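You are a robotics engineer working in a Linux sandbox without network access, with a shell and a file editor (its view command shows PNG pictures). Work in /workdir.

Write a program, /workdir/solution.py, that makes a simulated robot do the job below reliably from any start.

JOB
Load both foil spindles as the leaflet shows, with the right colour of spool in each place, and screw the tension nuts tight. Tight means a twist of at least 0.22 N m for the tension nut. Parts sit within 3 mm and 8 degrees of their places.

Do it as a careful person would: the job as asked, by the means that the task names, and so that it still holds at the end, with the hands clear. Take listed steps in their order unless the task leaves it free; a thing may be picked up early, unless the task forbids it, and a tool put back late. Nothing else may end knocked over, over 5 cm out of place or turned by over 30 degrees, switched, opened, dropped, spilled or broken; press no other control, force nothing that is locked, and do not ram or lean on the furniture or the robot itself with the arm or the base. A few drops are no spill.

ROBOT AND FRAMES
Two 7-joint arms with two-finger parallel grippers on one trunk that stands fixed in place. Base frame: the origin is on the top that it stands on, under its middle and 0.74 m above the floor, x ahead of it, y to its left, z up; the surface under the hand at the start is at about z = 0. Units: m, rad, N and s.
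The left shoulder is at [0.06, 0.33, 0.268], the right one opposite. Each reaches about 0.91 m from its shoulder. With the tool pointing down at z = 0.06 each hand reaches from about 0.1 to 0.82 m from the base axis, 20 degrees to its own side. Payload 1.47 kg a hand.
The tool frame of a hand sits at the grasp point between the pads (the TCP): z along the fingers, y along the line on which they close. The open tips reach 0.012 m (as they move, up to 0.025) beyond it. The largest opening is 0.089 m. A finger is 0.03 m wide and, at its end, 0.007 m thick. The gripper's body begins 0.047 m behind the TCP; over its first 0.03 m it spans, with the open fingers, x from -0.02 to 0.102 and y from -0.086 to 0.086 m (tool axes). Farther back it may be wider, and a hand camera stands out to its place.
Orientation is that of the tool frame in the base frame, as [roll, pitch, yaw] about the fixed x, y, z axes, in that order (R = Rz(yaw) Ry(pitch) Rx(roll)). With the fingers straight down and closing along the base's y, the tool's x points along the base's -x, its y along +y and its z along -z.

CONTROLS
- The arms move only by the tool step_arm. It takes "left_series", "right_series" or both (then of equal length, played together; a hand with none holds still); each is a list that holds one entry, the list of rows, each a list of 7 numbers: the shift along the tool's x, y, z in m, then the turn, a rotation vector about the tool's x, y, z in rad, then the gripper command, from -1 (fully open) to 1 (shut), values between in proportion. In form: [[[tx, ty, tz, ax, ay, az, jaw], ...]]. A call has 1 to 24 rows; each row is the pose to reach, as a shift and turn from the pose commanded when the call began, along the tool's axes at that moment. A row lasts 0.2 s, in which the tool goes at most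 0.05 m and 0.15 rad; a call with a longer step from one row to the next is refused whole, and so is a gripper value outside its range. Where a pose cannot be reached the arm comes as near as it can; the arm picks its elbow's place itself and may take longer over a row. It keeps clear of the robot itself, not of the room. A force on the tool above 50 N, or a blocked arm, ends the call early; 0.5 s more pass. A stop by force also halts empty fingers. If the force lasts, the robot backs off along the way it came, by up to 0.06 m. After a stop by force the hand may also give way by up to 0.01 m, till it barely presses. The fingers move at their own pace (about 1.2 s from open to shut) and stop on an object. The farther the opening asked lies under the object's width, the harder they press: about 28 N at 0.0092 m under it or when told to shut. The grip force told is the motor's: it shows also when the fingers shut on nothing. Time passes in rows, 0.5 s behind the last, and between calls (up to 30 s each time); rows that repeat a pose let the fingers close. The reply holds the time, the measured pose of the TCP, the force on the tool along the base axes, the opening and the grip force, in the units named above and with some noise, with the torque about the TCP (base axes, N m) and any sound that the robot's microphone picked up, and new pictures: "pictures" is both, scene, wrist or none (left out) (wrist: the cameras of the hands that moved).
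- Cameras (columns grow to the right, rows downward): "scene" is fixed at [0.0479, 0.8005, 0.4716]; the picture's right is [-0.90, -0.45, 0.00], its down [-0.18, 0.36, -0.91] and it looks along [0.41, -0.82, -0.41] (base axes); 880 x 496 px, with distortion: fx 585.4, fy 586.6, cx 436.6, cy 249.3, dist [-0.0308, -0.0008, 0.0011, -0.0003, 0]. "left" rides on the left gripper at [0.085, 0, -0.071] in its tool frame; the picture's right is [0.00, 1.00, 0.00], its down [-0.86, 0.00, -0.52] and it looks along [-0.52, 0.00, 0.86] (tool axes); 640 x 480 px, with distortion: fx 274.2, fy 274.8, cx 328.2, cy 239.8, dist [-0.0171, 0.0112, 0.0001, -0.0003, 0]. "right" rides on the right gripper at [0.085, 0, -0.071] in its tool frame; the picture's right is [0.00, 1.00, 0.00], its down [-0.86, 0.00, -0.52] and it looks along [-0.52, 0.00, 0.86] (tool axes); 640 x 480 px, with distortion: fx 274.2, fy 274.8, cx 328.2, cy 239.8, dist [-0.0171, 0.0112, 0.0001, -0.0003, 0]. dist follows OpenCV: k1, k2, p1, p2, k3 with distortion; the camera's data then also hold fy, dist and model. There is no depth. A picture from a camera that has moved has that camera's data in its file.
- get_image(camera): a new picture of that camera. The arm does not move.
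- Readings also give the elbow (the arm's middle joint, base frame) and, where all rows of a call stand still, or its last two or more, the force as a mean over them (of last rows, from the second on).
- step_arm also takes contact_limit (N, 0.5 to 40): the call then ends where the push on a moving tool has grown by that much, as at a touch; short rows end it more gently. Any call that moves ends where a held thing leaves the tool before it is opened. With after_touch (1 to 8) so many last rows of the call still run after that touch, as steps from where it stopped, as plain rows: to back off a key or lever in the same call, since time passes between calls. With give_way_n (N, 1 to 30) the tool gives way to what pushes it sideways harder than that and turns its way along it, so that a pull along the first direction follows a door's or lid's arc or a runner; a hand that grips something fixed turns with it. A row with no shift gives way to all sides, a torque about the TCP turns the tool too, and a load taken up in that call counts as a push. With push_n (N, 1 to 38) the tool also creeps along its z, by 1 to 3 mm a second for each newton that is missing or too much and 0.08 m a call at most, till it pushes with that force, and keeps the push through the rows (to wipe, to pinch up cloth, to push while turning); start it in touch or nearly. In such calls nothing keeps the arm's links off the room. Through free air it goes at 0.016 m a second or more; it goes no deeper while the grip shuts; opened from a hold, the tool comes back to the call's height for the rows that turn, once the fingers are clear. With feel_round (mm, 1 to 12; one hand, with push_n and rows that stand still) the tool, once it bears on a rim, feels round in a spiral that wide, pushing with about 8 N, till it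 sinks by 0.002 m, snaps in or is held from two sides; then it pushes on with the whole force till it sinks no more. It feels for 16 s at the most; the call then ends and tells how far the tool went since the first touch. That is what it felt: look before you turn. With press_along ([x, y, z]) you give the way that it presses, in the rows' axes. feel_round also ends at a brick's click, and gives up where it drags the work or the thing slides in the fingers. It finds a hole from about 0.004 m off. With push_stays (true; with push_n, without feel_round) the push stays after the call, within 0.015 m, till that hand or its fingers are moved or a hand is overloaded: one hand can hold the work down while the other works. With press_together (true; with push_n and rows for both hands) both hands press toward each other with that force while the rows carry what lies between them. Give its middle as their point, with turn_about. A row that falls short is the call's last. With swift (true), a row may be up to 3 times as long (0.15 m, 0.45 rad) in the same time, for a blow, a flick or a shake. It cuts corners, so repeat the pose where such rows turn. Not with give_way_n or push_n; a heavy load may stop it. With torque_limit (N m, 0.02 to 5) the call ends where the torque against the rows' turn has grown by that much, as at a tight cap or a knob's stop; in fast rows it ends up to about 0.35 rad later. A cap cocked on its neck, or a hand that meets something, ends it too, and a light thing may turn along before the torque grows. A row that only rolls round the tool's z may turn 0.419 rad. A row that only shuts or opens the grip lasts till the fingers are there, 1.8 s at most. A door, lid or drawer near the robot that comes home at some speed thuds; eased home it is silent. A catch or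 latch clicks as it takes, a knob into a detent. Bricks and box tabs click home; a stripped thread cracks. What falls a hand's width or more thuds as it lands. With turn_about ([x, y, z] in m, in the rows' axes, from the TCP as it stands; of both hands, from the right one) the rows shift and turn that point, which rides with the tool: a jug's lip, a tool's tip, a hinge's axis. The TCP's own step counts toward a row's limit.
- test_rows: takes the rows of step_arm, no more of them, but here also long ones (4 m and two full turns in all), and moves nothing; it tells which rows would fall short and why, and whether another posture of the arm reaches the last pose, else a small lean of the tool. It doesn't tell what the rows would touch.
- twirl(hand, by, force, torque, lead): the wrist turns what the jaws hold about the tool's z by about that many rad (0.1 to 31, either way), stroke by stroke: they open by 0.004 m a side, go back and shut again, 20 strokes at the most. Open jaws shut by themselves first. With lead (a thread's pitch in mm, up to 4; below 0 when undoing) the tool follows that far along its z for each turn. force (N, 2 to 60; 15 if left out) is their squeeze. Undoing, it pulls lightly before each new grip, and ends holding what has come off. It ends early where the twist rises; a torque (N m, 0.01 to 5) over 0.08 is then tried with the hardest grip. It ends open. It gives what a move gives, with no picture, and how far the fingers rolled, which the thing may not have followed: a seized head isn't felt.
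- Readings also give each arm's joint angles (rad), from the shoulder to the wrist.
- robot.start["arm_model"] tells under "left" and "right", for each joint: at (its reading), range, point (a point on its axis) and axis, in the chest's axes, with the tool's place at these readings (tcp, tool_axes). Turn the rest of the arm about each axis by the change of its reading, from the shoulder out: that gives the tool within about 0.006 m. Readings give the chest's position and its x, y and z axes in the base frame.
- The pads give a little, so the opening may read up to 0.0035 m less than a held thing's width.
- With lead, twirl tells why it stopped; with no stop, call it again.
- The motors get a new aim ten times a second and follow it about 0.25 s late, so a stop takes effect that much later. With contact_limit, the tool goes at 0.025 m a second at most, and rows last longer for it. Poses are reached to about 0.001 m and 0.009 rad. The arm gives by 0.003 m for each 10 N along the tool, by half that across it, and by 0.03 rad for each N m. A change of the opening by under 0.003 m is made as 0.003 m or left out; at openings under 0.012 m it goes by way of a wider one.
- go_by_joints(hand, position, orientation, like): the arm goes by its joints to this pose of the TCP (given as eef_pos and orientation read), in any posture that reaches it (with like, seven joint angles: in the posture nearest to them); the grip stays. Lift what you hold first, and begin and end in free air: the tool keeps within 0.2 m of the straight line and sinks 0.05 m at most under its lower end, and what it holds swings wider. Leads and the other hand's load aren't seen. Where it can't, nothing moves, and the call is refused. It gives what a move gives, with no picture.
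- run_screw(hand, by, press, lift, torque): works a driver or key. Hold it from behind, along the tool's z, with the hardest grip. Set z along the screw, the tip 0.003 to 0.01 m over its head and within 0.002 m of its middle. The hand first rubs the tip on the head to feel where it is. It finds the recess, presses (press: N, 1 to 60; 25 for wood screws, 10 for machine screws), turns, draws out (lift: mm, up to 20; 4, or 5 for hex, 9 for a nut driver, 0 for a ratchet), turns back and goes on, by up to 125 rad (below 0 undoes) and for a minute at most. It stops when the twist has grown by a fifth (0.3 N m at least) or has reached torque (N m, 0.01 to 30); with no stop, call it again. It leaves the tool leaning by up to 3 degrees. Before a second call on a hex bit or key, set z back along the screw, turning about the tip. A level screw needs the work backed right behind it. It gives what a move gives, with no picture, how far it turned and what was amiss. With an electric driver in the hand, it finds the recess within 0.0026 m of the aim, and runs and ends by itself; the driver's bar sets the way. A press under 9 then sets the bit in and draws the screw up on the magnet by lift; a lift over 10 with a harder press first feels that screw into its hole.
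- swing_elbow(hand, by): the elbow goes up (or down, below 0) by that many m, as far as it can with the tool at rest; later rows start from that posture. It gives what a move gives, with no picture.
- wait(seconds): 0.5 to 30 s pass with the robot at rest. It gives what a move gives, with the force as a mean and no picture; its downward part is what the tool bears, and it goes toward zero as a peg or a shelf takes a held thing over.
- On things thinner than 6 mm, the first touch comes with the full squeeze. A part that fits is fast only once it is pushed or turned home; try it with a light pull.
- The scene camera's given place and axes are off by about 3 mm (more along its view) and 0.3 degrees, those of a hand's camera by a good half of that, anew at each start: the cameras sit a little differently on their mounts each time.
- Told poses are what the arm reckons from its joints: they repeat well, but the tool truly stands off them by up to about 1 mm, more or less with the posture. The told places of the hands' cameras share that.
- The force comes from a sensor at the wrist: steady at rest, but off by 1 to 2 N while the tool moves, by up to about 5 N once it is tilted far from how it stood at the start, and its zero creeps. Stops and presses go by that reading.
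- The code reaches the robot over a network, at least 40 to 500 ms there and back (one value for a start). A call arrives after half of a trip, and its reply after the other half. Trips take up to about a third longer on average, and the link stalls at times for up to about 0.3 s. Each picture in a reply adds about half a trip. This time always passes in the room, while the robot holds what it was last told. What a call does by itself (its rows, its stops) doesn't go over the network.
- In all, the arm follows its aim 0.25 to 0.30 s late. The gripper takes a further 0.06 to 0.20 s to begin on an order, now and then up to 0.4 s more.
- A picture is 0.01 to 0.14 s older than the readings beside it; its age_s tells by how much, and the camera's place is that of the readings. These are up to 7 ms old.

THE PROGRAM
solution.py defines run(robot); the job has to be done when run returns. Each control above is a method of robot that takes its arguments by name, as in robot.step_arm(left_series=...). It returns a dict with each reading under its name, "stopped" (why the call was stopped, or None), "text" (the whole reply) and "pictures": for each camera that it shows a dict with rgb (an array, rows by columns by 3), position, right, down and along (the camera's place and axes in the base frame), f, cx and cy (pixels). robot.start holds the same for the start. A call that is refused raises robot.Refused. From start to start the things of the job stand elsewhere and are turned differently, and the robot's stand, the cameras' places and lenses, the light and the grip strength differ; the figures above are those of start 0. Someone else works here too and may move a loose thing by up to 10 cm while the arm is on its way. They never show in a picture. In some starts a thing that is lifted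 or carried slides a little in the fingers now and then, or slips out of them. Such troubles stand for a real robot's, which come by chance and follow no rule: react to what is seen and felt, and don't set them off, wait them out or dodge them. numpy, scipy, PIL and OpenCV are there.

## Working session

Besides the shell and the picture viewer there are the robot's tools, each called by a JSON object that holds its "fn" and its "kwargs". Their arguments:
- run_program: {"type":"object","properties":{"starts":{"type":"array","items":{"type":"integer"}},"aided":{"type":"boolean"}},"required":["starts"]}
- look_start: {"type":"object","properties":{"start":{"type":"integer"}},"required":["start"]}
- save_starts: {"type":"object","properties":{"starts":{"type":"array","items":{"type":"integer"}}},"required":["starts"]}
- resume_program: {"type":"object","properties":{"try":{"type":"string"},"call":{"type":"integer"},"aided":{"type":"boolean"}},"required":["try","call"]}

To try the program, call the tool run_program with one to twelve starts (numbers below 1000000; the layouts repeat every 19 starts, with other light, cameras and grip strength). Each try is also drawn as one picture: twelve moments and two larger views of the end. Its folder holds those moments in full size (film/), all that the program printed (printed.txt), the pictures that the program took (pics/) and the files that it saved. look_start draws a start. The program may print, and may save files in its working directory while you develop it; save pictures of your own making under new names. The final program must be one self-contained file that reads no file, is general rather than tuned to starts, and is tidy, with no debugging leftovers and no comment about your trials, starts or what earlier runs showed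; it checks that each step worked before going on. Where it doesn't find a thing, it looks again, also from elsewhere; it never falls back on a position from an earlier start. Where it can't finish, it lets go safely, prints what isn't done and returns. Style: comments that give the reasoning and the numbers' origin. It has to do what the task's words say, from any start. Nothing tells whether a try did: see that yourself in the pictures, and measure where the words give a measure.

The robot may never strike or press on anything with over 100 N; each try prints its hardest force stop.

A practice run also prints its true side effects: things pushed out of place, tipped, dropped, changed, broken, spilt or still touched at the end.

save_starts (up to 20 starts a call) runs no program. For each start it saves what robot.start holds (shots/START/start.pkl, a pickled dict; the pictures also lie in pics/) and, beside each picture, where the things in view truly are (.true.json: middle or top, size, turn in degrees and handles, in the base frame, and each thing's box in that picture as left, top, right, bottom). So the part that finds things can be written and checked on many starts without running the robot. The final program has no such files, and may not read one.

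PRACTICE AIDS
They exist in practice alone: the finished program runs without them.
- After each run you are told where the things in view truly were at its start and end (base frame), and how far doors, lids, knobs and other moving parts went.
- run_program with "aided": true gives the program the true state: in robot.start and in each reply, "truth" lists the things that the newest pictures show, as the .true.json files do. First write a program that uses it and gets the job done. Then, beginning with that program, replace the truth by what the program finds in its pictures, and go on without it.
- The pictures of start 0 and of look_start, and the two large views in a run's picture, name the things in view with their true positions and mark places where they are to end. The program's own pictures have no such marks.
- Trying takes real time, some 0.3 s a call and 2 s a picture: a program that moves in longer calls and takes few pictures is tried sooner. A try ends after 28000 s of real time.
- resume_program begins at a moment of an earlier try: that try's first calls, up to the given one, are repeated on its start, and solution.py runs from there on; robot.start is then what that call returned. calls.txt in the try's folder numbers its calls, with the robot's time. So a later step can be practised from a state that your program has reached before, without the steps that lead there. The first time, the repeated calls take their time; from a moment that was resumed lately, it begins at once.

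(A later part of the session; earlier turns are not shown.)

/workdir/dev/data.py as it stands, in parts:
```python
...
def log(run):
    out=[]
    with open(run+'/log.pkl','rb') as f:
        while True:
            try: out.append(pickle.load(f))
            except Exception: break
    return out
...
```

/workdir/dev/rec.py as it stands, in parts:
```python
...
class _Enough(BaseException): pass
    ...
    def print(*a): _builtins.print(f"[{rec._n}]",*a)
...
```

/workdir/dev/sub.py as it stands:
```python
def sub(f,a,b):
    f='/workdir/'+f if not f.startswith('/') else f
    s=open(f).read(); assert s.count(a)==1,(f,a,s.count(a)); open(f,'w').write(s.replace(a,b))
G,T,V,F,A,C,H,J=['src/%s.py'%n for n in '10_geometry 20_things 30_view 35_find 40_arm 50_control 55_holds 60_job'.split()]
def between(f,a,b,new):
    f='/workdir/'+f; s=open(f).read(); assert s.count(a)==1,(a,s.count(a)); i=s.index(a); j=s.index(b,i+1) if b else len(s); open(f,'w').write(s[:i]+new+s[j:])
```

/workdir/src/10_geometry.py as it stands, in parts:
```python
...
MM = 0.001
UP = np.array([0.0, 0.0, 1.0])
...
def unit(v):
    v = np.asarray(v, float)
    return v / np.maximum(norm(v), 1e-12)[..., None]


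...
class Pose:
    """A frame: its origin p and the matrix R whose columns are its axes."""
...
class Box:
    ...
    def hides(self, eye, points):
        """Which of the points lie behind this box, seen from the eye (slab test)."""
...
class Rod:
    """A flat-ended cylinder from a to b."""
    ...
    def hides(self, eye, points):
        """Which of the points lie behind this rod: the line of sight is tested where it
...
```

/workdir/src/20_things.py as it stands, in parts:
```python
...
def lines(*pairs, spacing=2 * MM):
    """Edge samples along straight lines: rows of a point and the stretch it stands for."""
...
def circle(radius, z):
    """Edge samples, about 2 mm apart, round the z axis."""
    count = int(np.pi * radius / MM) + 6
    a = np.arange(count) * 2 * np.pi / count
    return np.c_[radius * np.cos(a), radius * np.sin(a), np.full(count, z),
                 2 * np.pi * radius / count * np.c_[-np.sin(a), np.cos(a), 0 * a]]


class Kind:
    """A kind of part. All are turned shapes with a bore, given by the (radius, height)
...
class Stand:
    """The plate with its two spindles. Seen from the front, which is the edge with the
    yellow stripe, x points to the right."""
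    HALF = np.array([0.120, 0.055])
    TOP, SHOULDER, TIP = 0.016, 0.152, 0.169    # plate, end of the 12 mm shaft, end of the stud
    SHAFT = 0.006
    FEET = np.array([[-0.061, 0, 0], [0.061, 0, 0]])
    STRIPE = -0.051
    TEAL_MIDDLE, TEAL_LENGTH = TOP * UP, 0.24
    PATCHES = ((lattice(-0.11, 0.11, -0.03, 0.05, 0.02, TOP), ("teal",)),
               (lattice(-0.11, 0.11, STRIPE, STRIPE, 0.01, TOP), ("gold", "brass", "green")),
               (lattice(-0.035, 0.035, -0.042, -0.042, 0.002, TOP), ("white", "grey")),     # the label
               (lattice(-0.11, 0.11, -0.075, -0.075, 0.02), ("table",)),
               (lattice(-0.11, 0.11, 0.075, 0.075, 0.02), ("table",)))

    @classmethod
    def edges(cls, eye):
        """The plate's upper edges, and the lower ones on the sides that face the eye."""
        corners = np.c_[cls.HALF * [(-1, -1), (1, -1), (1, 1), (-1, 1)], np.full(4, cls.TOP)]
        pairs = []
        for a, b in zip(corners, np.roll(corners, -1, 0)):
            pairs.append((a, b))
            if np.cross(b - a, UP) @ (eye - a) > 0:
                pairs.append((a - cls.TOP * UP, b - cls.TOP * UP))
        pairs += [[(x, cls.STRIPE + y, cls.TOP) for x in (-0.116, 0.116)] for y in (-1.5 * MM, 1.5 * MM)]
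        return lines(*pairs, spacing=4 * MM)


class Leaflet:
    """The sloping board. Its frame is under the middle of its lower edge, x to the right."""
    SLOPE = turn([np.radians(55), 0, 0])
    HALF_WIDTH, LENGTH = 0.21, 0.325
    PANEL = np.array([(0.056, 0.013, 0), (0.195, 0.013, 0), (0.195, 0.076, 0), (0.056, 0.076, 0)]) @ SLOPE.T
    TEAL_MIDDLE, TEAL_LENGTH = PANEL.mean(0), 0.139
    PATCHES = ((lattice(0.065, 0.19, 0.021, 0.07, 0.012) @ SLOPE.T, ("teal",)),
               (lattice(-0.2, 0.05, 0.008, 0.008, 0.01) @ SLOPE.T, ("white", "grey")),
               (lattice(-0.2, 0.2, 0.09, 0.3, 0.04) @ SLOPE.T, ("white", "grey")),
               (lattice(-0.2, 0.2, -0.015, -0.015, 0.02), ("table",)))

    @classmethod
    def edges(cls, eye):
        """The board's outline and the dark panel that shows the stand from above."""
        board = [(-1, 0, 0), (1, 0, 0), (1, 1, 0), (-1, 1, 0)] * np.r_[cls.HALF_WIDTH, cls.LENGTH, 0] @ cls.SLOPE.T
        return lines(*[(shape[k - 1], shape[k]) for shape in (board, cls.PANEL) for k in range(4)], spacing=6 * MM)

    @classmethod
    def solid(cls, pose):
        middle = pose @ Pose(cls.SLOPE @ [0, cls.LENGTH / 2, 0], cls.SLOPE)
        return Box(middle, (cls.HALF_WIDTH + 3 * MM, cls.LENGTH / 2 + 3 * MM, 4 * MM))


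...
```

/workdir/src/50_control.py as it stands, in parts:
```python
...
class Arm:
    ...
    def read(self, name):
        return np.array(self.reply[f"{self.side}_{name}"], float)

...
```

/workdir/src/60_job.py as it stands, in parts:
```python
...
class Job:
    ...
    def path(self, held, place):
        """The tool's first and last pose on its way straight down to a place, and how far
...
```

```bash
cd /workdir && cat dev/show.py dev/replay.py dev/dry.py dev/dryall.sh dev/t21.py dev/t22.py dev/t23.py dev/vis.py dev/t20.py
```

```text
"""show.py RUN first last: one line per call."""
from vis import *
from data import *
import sys
def brief(rep):
    return ' | '.join(l for l in rep['text'].split('\n') if not l.startswith(('left_','right_','chest','time_s','truth','picture')) and 'camera' not in l and 'joints allow' not in l).split('; the commanded')[0].replace('the force on the tool changed by as much as was asked','contact').replace('; the commanded pose is now the measured one','')
def side_of(kw): return kw.get('hand') or ('left' if 'left_series' in kw else 'right')
def line(i,name,kw,rep):
    s=side_of(kw)
    if 'refused' in rep: return f"{i} {name} {s[0]} REFUSED {rep['refused'][:200]}"
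    T=toolpose(rep,s); opt=''.join(k[0].upper() for k in kw if k in('contact_limit','feel_round','torque_limit','pictures'))
    dq=' dq%.2f'%np.abs(np.array(rep[s+'_joint angles'])-kw['like']).max() if 'like' in kw else ''
    return f"{i} {rep['time_s']:.0f}s {name[:2]}{opt} {s[0]} {(T.p*1e3).round(1).tolist()} w{rep[s+'_gripper_width']*1e3:.1f} F{np.round(rep[s+'_contact_force'],1).tolist()}{dq} {brief(rep)[:220]}".replace(', ',' ')
if __name__=='__main__':
    L=log(glob.glob('/workdir/runs/'+sys.argv[1].replace('/','_start'))[0])
    for i in range(max(1,int(sys.argv[2])),min(len(L),int(sys.argv[3])+1)): print(line(i,*L[i]))
"""Runs a try's own solution.py again on its logged replies."""
import os; os.environ['OMP_NUM_THREADS']=os.environ['OPENBLAS_NUM_THREADS']='1'
from data import *
import types,sys
np.set_printoptions(precision=4,suppress=True,linewidth=170)
class End(BaseException): pass
class Replay:
    class Refused(Exception): pass
    def __init__(s,run,until=1e9): s.L=log(run); s.idx=index(run); s.n=0; s.until=until; s.start=s.get(0)
    def get(s,n):
        r=dict(s.L[n][2])
        if r.get('pictures'): r['pictures']={c:{**p,'rgb':cv2.imread(s.idx[p['sum']])[...,::-1].copy()} for c,p in r['pictures'].items() if p['sum'] in s.idx}
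        return r
    def __getattr__(s,name):
        def f(**kw):
            s.n+=1
            if s.n>=min(len(s.L),s.until): raise End()
            n,k,r=s.L[s.n]
            if n!=name or set(k)!=set(kw) or 'like' in k and np.abs(np.subtract(k['like'],kw['like'])).max()>0.01: print('DIVERGED at',s.n); raise End()
            if 'refused' in r: raise s.Refused(r['refused'])
            return s.get(s.n)
        return f
def rundir(t): return glob.glob('/workdir/runs/'+t.replace('/','_start'))[0]
def load(t,until=1e9):
    run=rundir(t); m=types.ModuleType('sol'); sys.modules['sol']=m
    exec(compile(open(run+'/solution.py').read().split('_LIMIT=')[0],run+'/solution.py','exec'),m.__dict__)
    return m,Replay(run,until)
def play(job):
    try: job.run()
    except End: pass
    return job
"""Kinematic dry run of the planner on the stored rooms (no pictures)."""
import os; os.environ['OMP_NUM_THREADS']=os.environ['OPENBLAS_NUM_THREADS']='1'
import lib,pickle,time,sys
from vis import *
from data import *
lib.TRIES=4
ROOMS=pickle.load(open('rooms.pkl','rb'))
lib.fit_part=lambda view,kind,pose,*a,**k: Match(pose,0.6,1,100)
class Sim(FakeRobot):
    def setup(s,job): s.job=job; s.state=dict(s.start); s.state['pictures']={}; s.t=0; s.turned=0; s.calls=0
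    def out(s,arm,q,stopped=None):
        p=arm.chain.pose(q); h=arm.side; s.calls+=1
        s.state.update({h+'_joint angles':q,h+'_eef_pos':p.p,h+'_orientation':Rotation.from_matrix(p.R).as_euler('xyz'),'stopped':stopped}); return dict(s.state)
    def go_by_joints(s,hand,position,orientation,like):
        arm=s.job.arms[hand=='right']; s.t+=1.5+np.abs(arm.joints-like).max()*0.7; return s.out(arm,np.array(like))
    def wait(s,seconds): s.t+=seconds; return dict(s.state)
    def step_arm(s,left_series=None,right_series=None,torque_limit=None,**kw):
        arm=s.job.arms[left_series is None]; q=arm.joints[None]; s.t+=0.9; last=0
        for row in (left_series or right_series)[0]:
            T=arm.aim@Pose(np.array(row[:3]),turn(row[3:6])); s.t+=0.2
            for _ in range(2): q,ok=arm.chain.follow(q,T.p[None],T.R[None])
            w=(1-row[6])/2*MAX_OPENING
            if w<1e-6: w=2*s.job.kind.radius
            s.state[arm.side+'_gripper_width']=w
            if torque_limit:
                s.turned+=row[5]-last; last=row[5]
                if s.turned>38.5: return s.out(arm,q[0],'the torque grew')
        return s.out(arm,q[0])
class Dry(Job):
    def look(s,arm): return None
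    def search(s,*a,**k): pass
    def survey_from(s,arm): pass
    def load(s,seat):
        s.kind=seat.kind; s.robot.turned=0; return super().load(seat)
    def pick(s,a):
        s.keep=list(s.room.loose); s.note('^',a); super().pick(a)
    def thread(s,a,seat): s.note('v',a); super().thread(a,seat)
    def seated(s,arm,seat):
        s.room.stacks[seat.spindle].append(Part(seat.kind,Pose(s.room.foot(seat.spindle)+seat.height*UP,attitude(0,seat.tilt)))); return True
    def approach_nut(s,*a):
        a=super().approach_nut(*a); s.note('N',a); return a
    def note(s,t,a):
        lean=np.degrees(np.arcsin((a.place@a.held.pose.inverse()).R[2,0]))
        s.line+=(f" {a.arm.side[0]}{lean:.0f}/{a.cost:.1f} " if a.cost>1.5 or abs(lean-33)>1 else a.arm.side[0]) if t=='^' else f" N{a.cost:.1f}" if t=='N' else ''
def make(n):
    d=ROOMS[n]; sim=Sim(log(d['run'])[0][2]); job=Dry(sim); sim.setup(job); room=job.room; job.line=''; job.keep=None
    room.table.box=Box(Pose(*d['table'][:2]),d['table'][2])
    room.fixtures={k:Match(Pose(*f)) for k,f in zip((Stand,Leaflet),d['fix'])}
    room.loose=[Part(KINDS[k],Pose(p,R),e) for k,p,R,e in d['parts']]
    for p in true_parts(n%19):
        if all(norm(p.pose.p-o.pose.p)>0.02 for o in room.loose):
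            if p.kind is GOLD: p.kind=SILVER
            room.loose.append(p)
    def watch(v):
        if job.keep: room.loose=job.keep; job.keep=None
    room.watch=watch; room.measure_stand=lambda v:True
    return sim,job
if __name__=='__main__':
  for n in map(int,sys.argv[1:]):
    sim,job=make(n); t=time.time(); print('==',n,n%19); job.run(); print(job.line,'| cpu %.0f sim %.0f calls %d'%(time.time()-t,sim.t,sim.calls),flush=True)
cd /workdir/dev; (python3 dry.py 20 21 22 23 24 25 26 27 28 30 > /tmp/d1 2>&1 & python3 dry.py 29 31 32 33 34 35 36 37 38 > /tmp/d2 2>&1; wait); cat /tmp/d1 /tmp/d2 | grep -v '^turned\|^  ' | uniq -c | cut -c6-260
from replay import *
import vis,pickle
ims=[]
class Tip:
    @staticmethod
    def edges(eye): return np.r_[vis.circle(0.004,0),vis.circle(0.006,-0.017)]
STUD=vis.Kind('stud',[(6,0),(6,13),(4,16),(4,33)],0,(),mouth=3.4)
def one(v,P):
    P=vis.Pose(P.p-0.0165*vis.UP,P.R); rng=np.random.default_rng(0)
    M=[vis.fit(v,STUD,P.shifted(np.r_[rng.uniform(-.002,.002,2),0]*(k>0)),vis.on_table(0.0045)) for k in range(4)]
    ims.append(vis.around(v,[(STUD,M[0].pose)],'%.2f %s %.2f'%(M[0].score,((M[0].pose.p-P.p)[:2]*1e3).round(1),np.ptp([m.pose.p for m in M],axis=0).max()*1e3),size=300,margin=1.5))
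for t in sys.argv[1:]:
    m,rob=load(t)
    class J(m.Job):
        def seated(s,arm,seat):
            r=super().seated(arm,seat); v=s.look(arm)
            for sp in (seat.spindle,1-seat.spindle):
                P=m.Pose(s.room.foot(sp)+0.169*m.UP,np.eye(3))
                if v.shows(P.p[None])[0]: one(v,P)
            return r
    j=play(J(rob))
# older run: pictures after each release
st=vis.flat_pose(.444,-.035,np.radians(-86))
for f in sorted(glob.glob(rundir('006/2')+'/pics/*t.json')):
    if 'true' in f: continue
    p=json.load(open(f)); p['rgb']=cv2.imread(f[:-4]+'png')[...,::-1]; v=vis.View(p); tool=v.camera.out([0,0.06,0.13]); foot=min(st.out(vis.Stand.FEET),key=lambda f:vis.norm((f-tool)[:2]))
    if vis.norm((foot-tool)[:2])<0.04 and tool[2]>0.2: one(v,vis.Pose(foot+0.169*vis.UP,np.eye(3)))
print(len(ims)); vis.sheet(ims,4)
from vis import *
from replay import *
def report(A,side,q,qo,w):
    a,o=(A[0],A[1]) if side=='left' else (A[1],A[0]); H=hand_balls(w); C,r=a.chain.balls(q[None],H); C=C[0]; n=len(LINK_BALLS); out={}
    def put(k,g,first=0): g=g[first:]; out[k]=(round(g.min()*1e3),int(g.argmin())+first)
    put('mast',np.min([s.distance(C) for s in MAST],0)-r); put('owncol',np.min([s.distance(C) for s in a.chain.column],0)-r,6); put('ownsh',norm(C-a.chain.shoulder)-.11-r,6)
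    sh=o.chain.shoulder; put('ocol',np.min([s.distance(C) for s in (*o.chain.column,Rod(sh-.09*UP,sh+.06*UP,.13))],0)-r)
    F,fr=o.chain.balls(qo[None],hand_balls(.089)); put('oarm',(norm(C[:,None]-F[0])-fr).min(1)-r)
    for i in (0,1,4,5,6,7): put('b%d'%i,norm(C-C[i])-r[i]-r,n if i>1 else 8)
    return out
if __name__=='__main__':
  best={}
  for run in sorted(glob.glob('/workdir/runs/'+sys.argv[1]+'_*')):
    L=log(run); A=[Arm(FakeRobot(L[0][2]),s) for s in HANDS]; last=L[0][2]; prev=None
    for i,(n,kw,rep) in enumerate(L):
        if n=='go_by_joints':
            s=kw['hand']; o=report(A,s,np.array(kw['like']),np.array(last[HANDS[s=='left']+'_joint angles']),last[s+'_gripper_width'])
            if 'refused' in rep:
                if o!=prev: print(run[-11:],i,'REF',np.round(last[s+'_joint angles'],2),np.round(kw['like'],2),{k:v for k,v in o.items() if v[0]<70})
                prev=o
            else:
                for k,v in o.items(): best[k]=min(best.get(k,v),v)
        if 'refused' not in rep: last=rep
  print('least accepted',best)
from dry import *
for n in (36,22,29,26):
    sim,job=make(n); job.doubt=0.05; job.parking={a:job.choose_parking(a) for a in job.arms}; job.room.loose=[]
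    held = Part(NUT, Pose(np.array([0, 0, fingertip(2 * NUT.radius) - 0.005]), np.diag([1.0, -1, -1])))
    for sp in (0,1):
        pt=job.room.foot(sp)+0.171*UP; places=ways_to_leave(held,pt,0); paths=[job.path(held,p)[0] for p in places]
        for arm in job.arms:
            S=job.work_space(arm,held,places[0]); o=S.options(paths,arm.joints,-0.1,0.016)
            if not o: print(n,sp,arm.side,'unreachable'); continue
            q=np.array([x[2] for x in o]); g=S.gaps(q); k=g.min(1).argmax()
            print(n,sp,pt.round(2),arm.side,'wall %.3f leaf %.3f'%(job.room.table.walls([a.chain.shoulder for a in job.arms]).distance(pt),job.room.leaflet()[0].distance(pt)),'best gap %.3f ball %d'%(g[k].min(),g[k].argmin()),q[k].round(1),'stroke',(S.roll_room(q,1,.025)+S.roll_room(q,-1,.025)).max().round(1))
from lib import *
def toolpose(reply,side): return Pose(np.array(reply[side+'_eef_pos']),Rotation.from_euler('xyz',reply[side+'_orientation']).as_matrix())
def overlay(view,items,box=None,scale=2,text=None,field=False):
    im=view.rgb[...,::-1].astype(np.uint8)
    if field: im=cv2.cvtColor((255*norm(view.edge_field(0))).clip(0,255).astype(np.uint8),cv2.COLOR_GRAY2BGR)
    x0,y0,x1,y1=[int(v) for v in (box if box is not None else (0,0,*view.size))]
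    im=cv2.warpAffine(im,np.float32([[scale,0,(0.5-x0)*scale-0.5],[0,scale,(0.5-y0)*scale-0.5]]),(int(round((x1-x0)*scale)),int(round((y1-y0)*scale))),flags=cv2.INTER_CUBIC)
    for it in items:
        shape,pose=it[:2]; pts=view.trace(shape,pose,it[3] if len(it)>3 else ())[0]
        for p in view.project(pts):
            u,v=((p-[x0,y0]+0.5)*scale-0.5).round().astype(int)
            if 0<=v<im.shape[0] and 0<=u<im.shape[1]: im[v:v+1+(scale>3),u:u+1+(scale>3)]=(255,0,255)
        if len(it)>2 and it[2]: cv2.putText(im,it[2],tuple(((view.project(pose.p)-[x0,y0])*scale+[-25,-18]).astype(int)),0,0.4,(0,0,255))
    if text: cv2.putText(im,text,(2,11),0,0.38,(0,255,255))
    return im
def around(view,items,text=None,size=200,margin=1.3,**k):
    px=view.project(items[0][1].out(items[0][0].edges(items[0][1].into(view.camera.p))[:,:3])); c=(px.max(0)+px.min(0))/2; h=int(max(np.ptp(px,axis=0).max()/2*margin,8)); c=c.astype(int)
    return cv2.resize(overlay(view,items,(c[0]-h,c[1]-h,c[0]+h,c[1]+h),size/2/h,text,**k),(size,size))
def sheet(ims,cols,out='/workdir/dev/a.png'):
    ims=list(ims)
    while len(ims)%cols: ims.append(0*ims[0])
    cv2.imwrite(out,np.vstack([np.hstack(ims[i:i+cols]) for i in range(0,len(ims),cols)]))
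import data
def survey_views(run):
    """Views of an old survey run with finger-calibrated mounts."""
    L=data.log(run); out=[]
    for side in HANDS:
        S=data.shots(run,(side,)); R=[s[3] if side+'_eef_pos' in s[3] else L[s[0]-1][2] for s in S]
        P=[data.pic(s) for s in S]; T=[toolpose(r,side) for r in R]; V=[View(p) for p in P]
        M=[fit(v,Fingers,t,freedom(0.005*t.R.T),pull=0.01).pose.inverse()@v.camera for v,t in zip(V,T)]
        M=[M[k] for k in (0,2,3)]
        mount=Pose(np.median([m.p for m in M],0),Rotation.from_matrix([m.R for m in M]).mean().as_matrix())
        for k,(p,t,r) in enumerate(zip(P,T,R)):
            v=View(p,t@mount,Fingers.hiders(t,0.089)+list(MAST)); v.side=side; v.tool=t; v.reply=r; v.k=k; out.append(v)
    return out
def true_parts(lay):
    out=[]; n={'wide foil spool':[GOLD,SILVER],'narrow foil spool':[RED,BLUE]}
    for t in data.truths()[lay]:
        k={'brake disc':[DISC],'end cone':[CONE],'double cone':[DOUBLE],'tension spring':[SPRING],'tension nut':[NUT],**n}.get(t['name'])
        if k: out.append(Part(k[0],Pose(np.array(t['centre']),attitude(0,np.radians(t['tilt'])))))
    return out
from replay import *
import vis
ims=[]
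for t in sys.argv[1:]:
    m,rob=load(t)
    class J(m.Job):
        def look(s,arm):
            b=arm.held and arm.held.pose; v=s.v=super().look(arm)
            if b:
                d=arm.pose.R@(arm.held.pose.p-b.p); R=arm.pose.R; fr=np.array([m.unit(R[:,0]*[1,1,0]),R[:,1],m.UP])
                print(t,rob.n,'prior',(b.p*1e3).round(1),'moved (ahead,y,up)',(fr@d*1e3).round(1),'ahead',fr[0].round(2), 'truth',len(arm.reply.get('truth',[])))
                ims.append(vis.around(m.View(arm.reply['pictures'][arm.side],v.camera,v.hiders[:-1]),[(arm.held.kind,arm.pose@arm.held.pose)],size=400))
                s.room.measure_stand(v) if 0 else None
                mm=m.fit(v,m.Stand,s.room.stand,m.on_table(0.008,0.03)); im=vis.overlay(v,[(m.Stand,mm.pose)],(128,0,528,400),1); ims.append(im)
            return v
    j=play(J(rob))
vis.sheet(ims[:12],4)
```

```bash
cd /workdir && python3 dev/show.py 014/57 1 60 | cut -c1-220; ls runs/014_start57 runs/014_start57/pics | head -40
```

```text
1 4s go r [539.6 -522.9 339.6] w88.7 F[0.2 -0.2 -0.4] dq0.01 
2 5s stP r [539.7 -522.7 340.2] w88.7 F[0.3 0.0 0.2] 
3 9s go r [234.5 -89.5 339.8] w88.7 F[0.4 -0.2 -0.7] dq0.00 
4 10s stP r [233.1 -88.4 339.8] w88.7 F[0.1 0.2 -0.5] 
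5 16s go r [265.6 -509.2 340.3] w88.7 F[0.1 0.1 -0.1] dq0.01 
6 17s stP r [265.7 -509.0 340.4] w88.7 F[0.2 0.1 0.0] 
7 20s go l [332.3 296.1 340.1] w88.7 F[0.2 0.1 -0.1] dq0.01 
8 21s stP l [332.4 296.1 340.1] w88.7 F[0.1 0.0 -0.1] 
9 24s go r [204.8 -556.2 479.7] w88.7 F[0.3 0.1 -0.1] dq0.04 
10 26s go l [277.3 18.9 89.5] w88.7 F[-0.2 -0.1 -0.2] dq0.04 
11 27s stP l [277.8 19.1 89.9] w88.7 F[0.0 0.1 -0.1] 
12 29s st l [278.0 17.7 89.9] w56.0 F[-0.1 0.0 -0.2] 
13 32s stCP l [278.3 17.5 30.1] w56.0 F[0.0 0.1 -0.1] 
14 34s st l [278.3 17.5 29.9] w38.0 F[0.1 0.0 -0.2] 
15 35s st l [278.2 18.0 90.1] w38.0 F[-0.1 0.0 -0.4] 
16 38s go l [381.2 -82.1 597.1] w38.0 F[-0.1 0.1 -0.3] dq0.03 
17 40s go l [436.7 -63.4 213.5] w38.0 F[0.0 -0.3 -0.2] dq0.03 
18 42s stP l [436.8 -63.6 214.1] w38.0 F[0.0 -0.1 -0.3] 
19 43s st l [436.9 -63.8 204.3] w38.0 F[0.0 0.0 -0.2] 
20 45s stC l [437.2 -62.8 179.6] w38.0 F[-0.2 1.1 0.0] stopped in row 7 (left hand): contact
21 54s stF l [436.5 -61.4 99.9] w38.0 F[0.1 0.6 -0.2] the left tool went since the first touch: [-0.0007 0.0014 -0.0796]
22 56s stC l [437.1 -61.3 71.1] w38.0 F[0.1 2.4 0.5] 
23 57s st l [435.9 -61.8 71.1] w56.0 F[-0.1 -0.1 -0.2] 
24 59s stP l [436.9 -60.8 214.4] w56.0 F[0.0 -0.1 -0.2] 
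25 62s go l [436.2 265.2 417.1] w56.0 F[0.0 -0.1 -0.1] dq0.02 
26 64s go l [182.0 414.0 512.9] w56.0 F[-0.3 0.3 0.2] dq0.00 
27 66s go r [450.0 -511.8 315.8] w88.7 F[0.5 -0.8 0.0] dq0.05 
28 68s go r [422.2 -482.5 90.1] w88.7 F[0.3 -0.2 0.3] dq0.05 
29 69s stP r [422.2 -482.4 90.0] w88.7 F[0.1 -0.2 0.3] 
30 70s st r [421.3 -482.7 89.9] w56.0 F[0.1 -0.5 0.3] 
31 74s stCP r [421.4 -482.8 29.8] w56.0 F[0.0 0.0 -0.1] 
32 76s st r [421.2 -482.8 29.8] w38.0 F[0.0 0.0 0.1] 
33 77s st r [421.3 -482.3 89.7] w38.0 F[0.1 -0.1 0.1] 
34 79s go r [560.1 -396.3 450.7] w38.0 F[0.5 -0.1 0.0] dq0.02 
35 80s go r [450.8 -186.5 212.7] w38.0 F[0.2 -0.1 0.1] dq0.01 
36 81s stP r [452.1 -187.5 213.9] w38.0 F[0.5 -0.2 -0.1] 
37 83s st r [448.9 -188.2 204.6] w38.0 F[0.3 -0.1 0.0] 
38 88s stC r [450.1 -188.2 84.9] w38.0 F[0.9 -0.7 -0.5] 
39 90s stC r [449.9 -188.1 70.4] w38.0 F[1.6 0.2 0.2] 
40 91s st r [449.5 -188.1 70.0] w56.0 F[0.1 0.4 0.3] 
41 93s stP r [448.9 -188.1 214.4] w56.0 F[0.1 0.0 -0.2] 
42 96s go r [373.8 -138.3 344.7] w56.0 F[0.3 -0.3 -0.1] dq0.01 
43 97s go r [330.4 -174.1 89.6] w56.0 F[0.1 0.0 -0.2] dq0.00 
44 98s stP r [330.0 -174.1 89.5] w56.0 F[0.0 -0.3 -0.2] 
45 100s st r [330.4 -174.9 89.4] w60.0 F[0.2 0.0 -0.5] 
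46 103s stCP r [329.9 -175.0 29.6] w60.0 F[0.3 -0.5 0.0] 
47 105s st r [329.9 -175.1 29.6] w40.3 F[0.1 -0.4 0.3] 
48 106s st r [329.7 -175.4 89.5] w40.3 F[0.4 -0.6 -0.6] 
49 109s go r [431.5 -109.6 415.7] w40.3 F[0.3 0.0 -0.4] dq0.02 
50 111s go r [436.0 -64.8 213.2] w40.3 F[0.3 -0.4 -0.4] dq0.04 
runs/014_start57:
calls.txt
film
film.png
log.pkl
pics
printed.txt
solution.py

runs/014_start57/pics:
000_left.json
000_left.png
000_right.json
000_right.png
000_scene.json
000_scene.png
002_right.json
002_right.png
005_right.json
005_right.png
009_right.json
009_right.png
011_left.json
011_left.png
015_left.json
015_left.png
017_left.json
017_left.png
024_left.json
024_left.png
032_left.json
032_left.png
039_right.json
039_right.png
041_right.json
041_right.png
048_right.json
048_right.png
054_right.json
054_right.png
```

```bash
cd /workdir && rm -f dev/a.png && python3 -c "
import cv2,numpy as np
r='runs/014_start57/pics/'
a=[cv2.imread(r+f) for f in ('024_left.png','032_left.png','048_right.png','054_right.png')]
cv2.imwrite('dev/a.png',np.vstack([np.hstack(a[:2]),np.hstack(a[2:])]))"; python3 - <<'E'
import sys; sys.path.insert(0,'/workdir/dev')
from data import *
L=log('/workdir/runs/014_start57')
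print(L[20][2]['text'][:1500]); print(L[20][2].keys())
E
```

```text
time_s: 45.3
left_eef_pos: [0.4372, -0.0628, 0.1796]
left_orientation: [3.138, -0.606, -2.616]
left_contact_force: [-0.2, 1.1, 0.0]
left_moment: [0.05, 0.01, 0.0]
left_gripper_width: 0.038
left_grip_force: 28.0
left_joint angles: [0.456, 0.497, 0.166, 1.573, 0.471, 1.382, -2.168]
left_elbow: [0.2229, 0.2409, 0.501]
right_eef_pos: [0.2049, -0.5562, 0.4797]
right_orientation: [-3.142, -0.002, -1.004]
right_contact_force: [0.3, -0.1, -0.4]
right_moment: [0.02, 0.04, 0.0]
right_gripper_width: 0.0887
right_grip_force: 0.1
right_joint angles: [-0.962, -0.55, -0.021, 1.801, -0.012, 1.888, 0.019]
right_elbow: [-0.0029, -0.2421, 0.5449]
left joints allow a turn about the tool's z of: [0.873, -5.411]
chest position: [0.0001, -0.0001, 0.2679]
chest axes: [[1.0, 0.0, 0.0], [0.0, 1.0, 0.0], [0.0, 0.0, 1.0]]
stopped in row 7 (left hand): the force on the tool changed by as much as was asked; the commanded pose now lies on the row's line, as far along as the tool got
dict_keys(['stopped', 'text', 'time_s', 'left_eef_pos', 'left_orientation', 'left_contact_force', 'left_moment', 'left_gripper_width', 'left_grip_force', 'left_joint angles', 'left_elbow', 'right_eef_pos', 'right_orientation', 'right_contact_force', 'right_moment', 'right_gripper_width', 'right_grip_force', 'right_joint angles', 'right_elbow', "left joints allow a turn about the tool's z of", 'chest position', 'chest axes', 'stopped in row 7 (left hand)', 'truth', 'pictures'])
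```

View /workdir/dev/a.png

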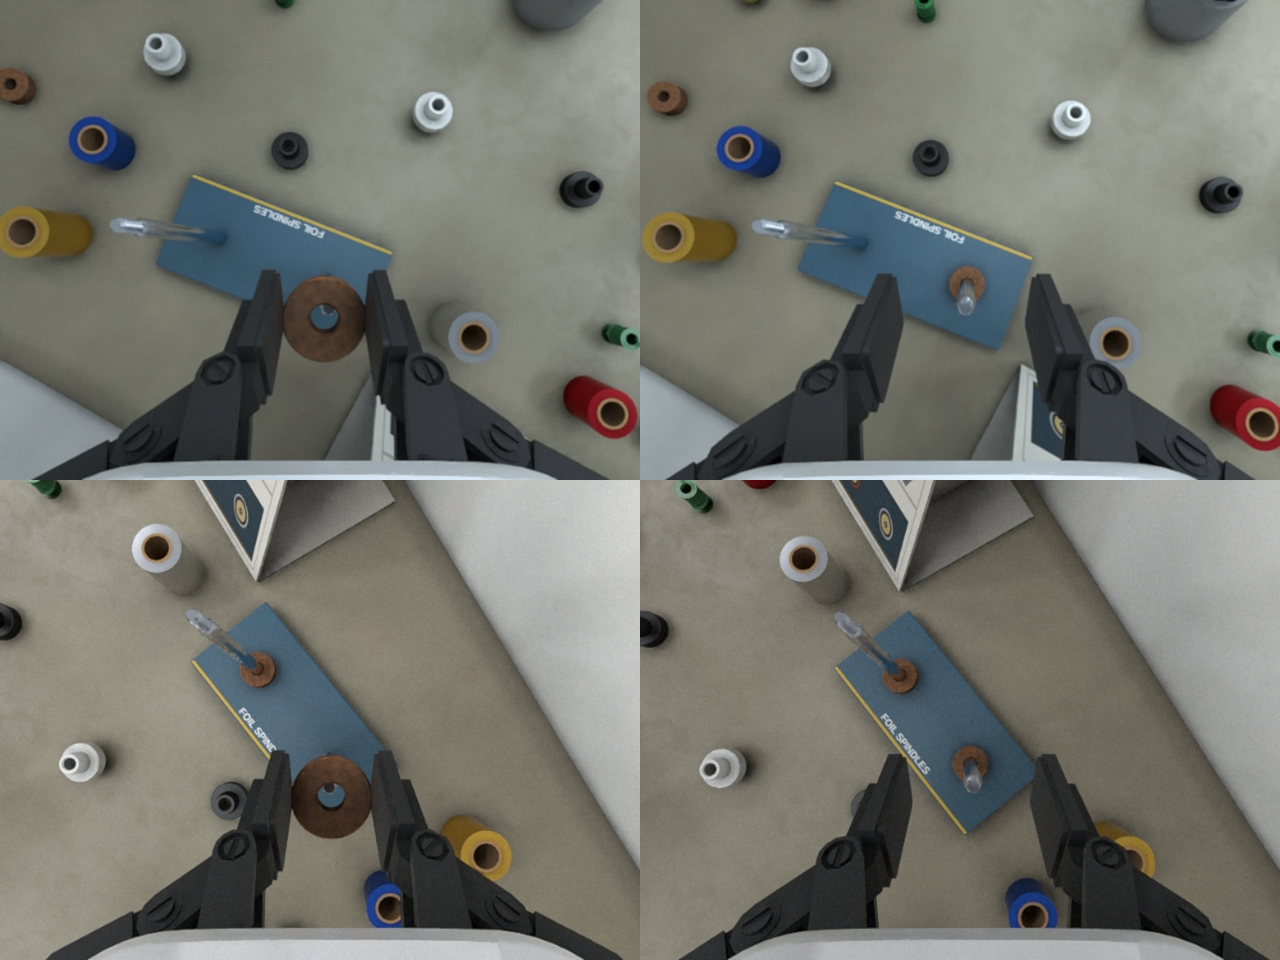

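```bash
cd /workdir/dev && cat lib.py && rm -f a.png && python3 t21.py 014/57 014/61 014/66 014/69
```

```text
"""Loads the src pieces into one namespace."""
import glob,sys
for _f in sorted(glob.glob('/workdir/src/*.py')): exec(compile(open(_f).read(),_f,'exec'))
np.set_printoptions(precision=4,suppress=True,linewidth=170)
class FakeRobot:
    class Refused(Exception): pass
    def __init__(s,start): s.start=start
brake disc on the left spindle: the brake disc needs another grip
brake disc on the right spindle: the right arm did not reach its posture
12
```

View /workdir/dev/a.png

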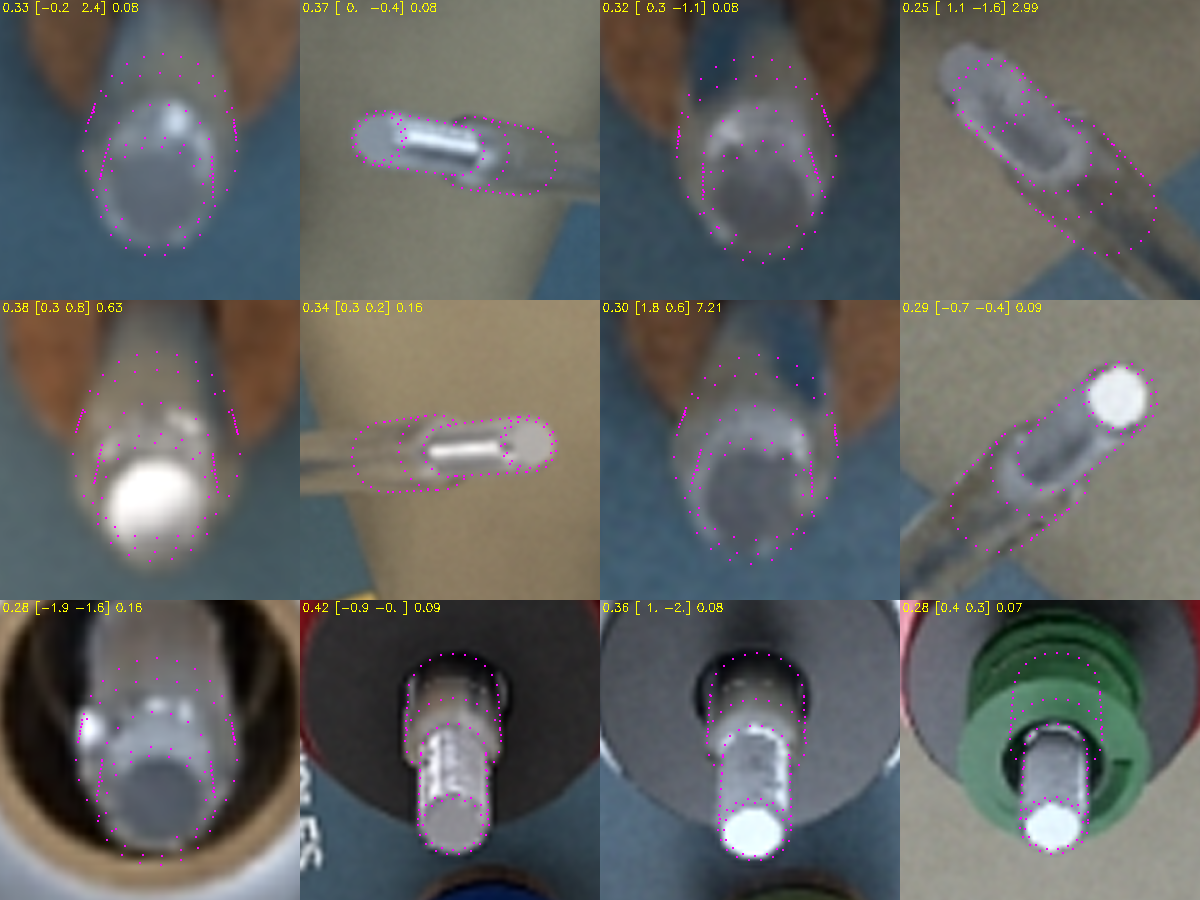

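```bash
cd /workdir/dev && python3 - <<'E'
from sub import *
sub(T,'''class Leaflet:
''','''class Stud:
    """The top of a spindle, with its frame on the tip. The polished metal mirrors what is
    around it, so only its flat end and its outline can be relied on."""
    RADIUS, LENGTH = 0.004, 0.020

    @classmethod
    def edges(cls, eye):
        across, shoulder = unit(np.cross(eye, UP)), circle(Stand.SHAFT, -cls.LENGTH)
        shoulder = shoulder[(shoulder[:, :2] @ eye[:2] < Stand.SHAFT ** 2)
                            & ~Rod(-cls.LENGTH * UP, 0 * UP, cls.RADIUS).hides(eye, shoulder[:, :3])]
        sides = [side * radius * across - np.outer(ends, UP) for side in (-1, 1) for radius, ends in (
            (cls.RADIUS, (0, 0.8 * cls.LENGTH)), (Stand.SHAFT, (cls.LENGTH, 2 * cls.LENGTH)))]
        return np.r_[circle(3.7 * MM, 0), shoulder, lines(*sides)]


class Leaflet:
''')
sub(T,'''    TOP, SHOULDER, TIP = 0.016, 0.152, 0.169    # plate, end of the 12 mm shaft, end of the stud
    SHAFT = 0.006
''','''    TOP, TIP = 0.016, 0.169     # heights of the plate and of the spindles' ends
    SHAFT = 0.006               # a spindle's radius
''')
s=open('t21.py').read()
s=s.replace("STUD=vis.Kind('stud',[(6,0),(6,13),(4,16),(4,33)],0,(),mouth=3.4)","STUD=vis.Stud").replace("P=vis.Pose(P.p-0.0165*vis.UP,P.R);","P=vis.Pose(P.p,P.R);")
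open('t21.py','w').write(s)
E
rm -f a.png && python3 t21.py 014/57 014/61 014/66 014/69
```

```text
brake disc on the left spindle: the brake disc needs another grip
brake disc on the right spindle: the right arm did not reach its posture
12
```

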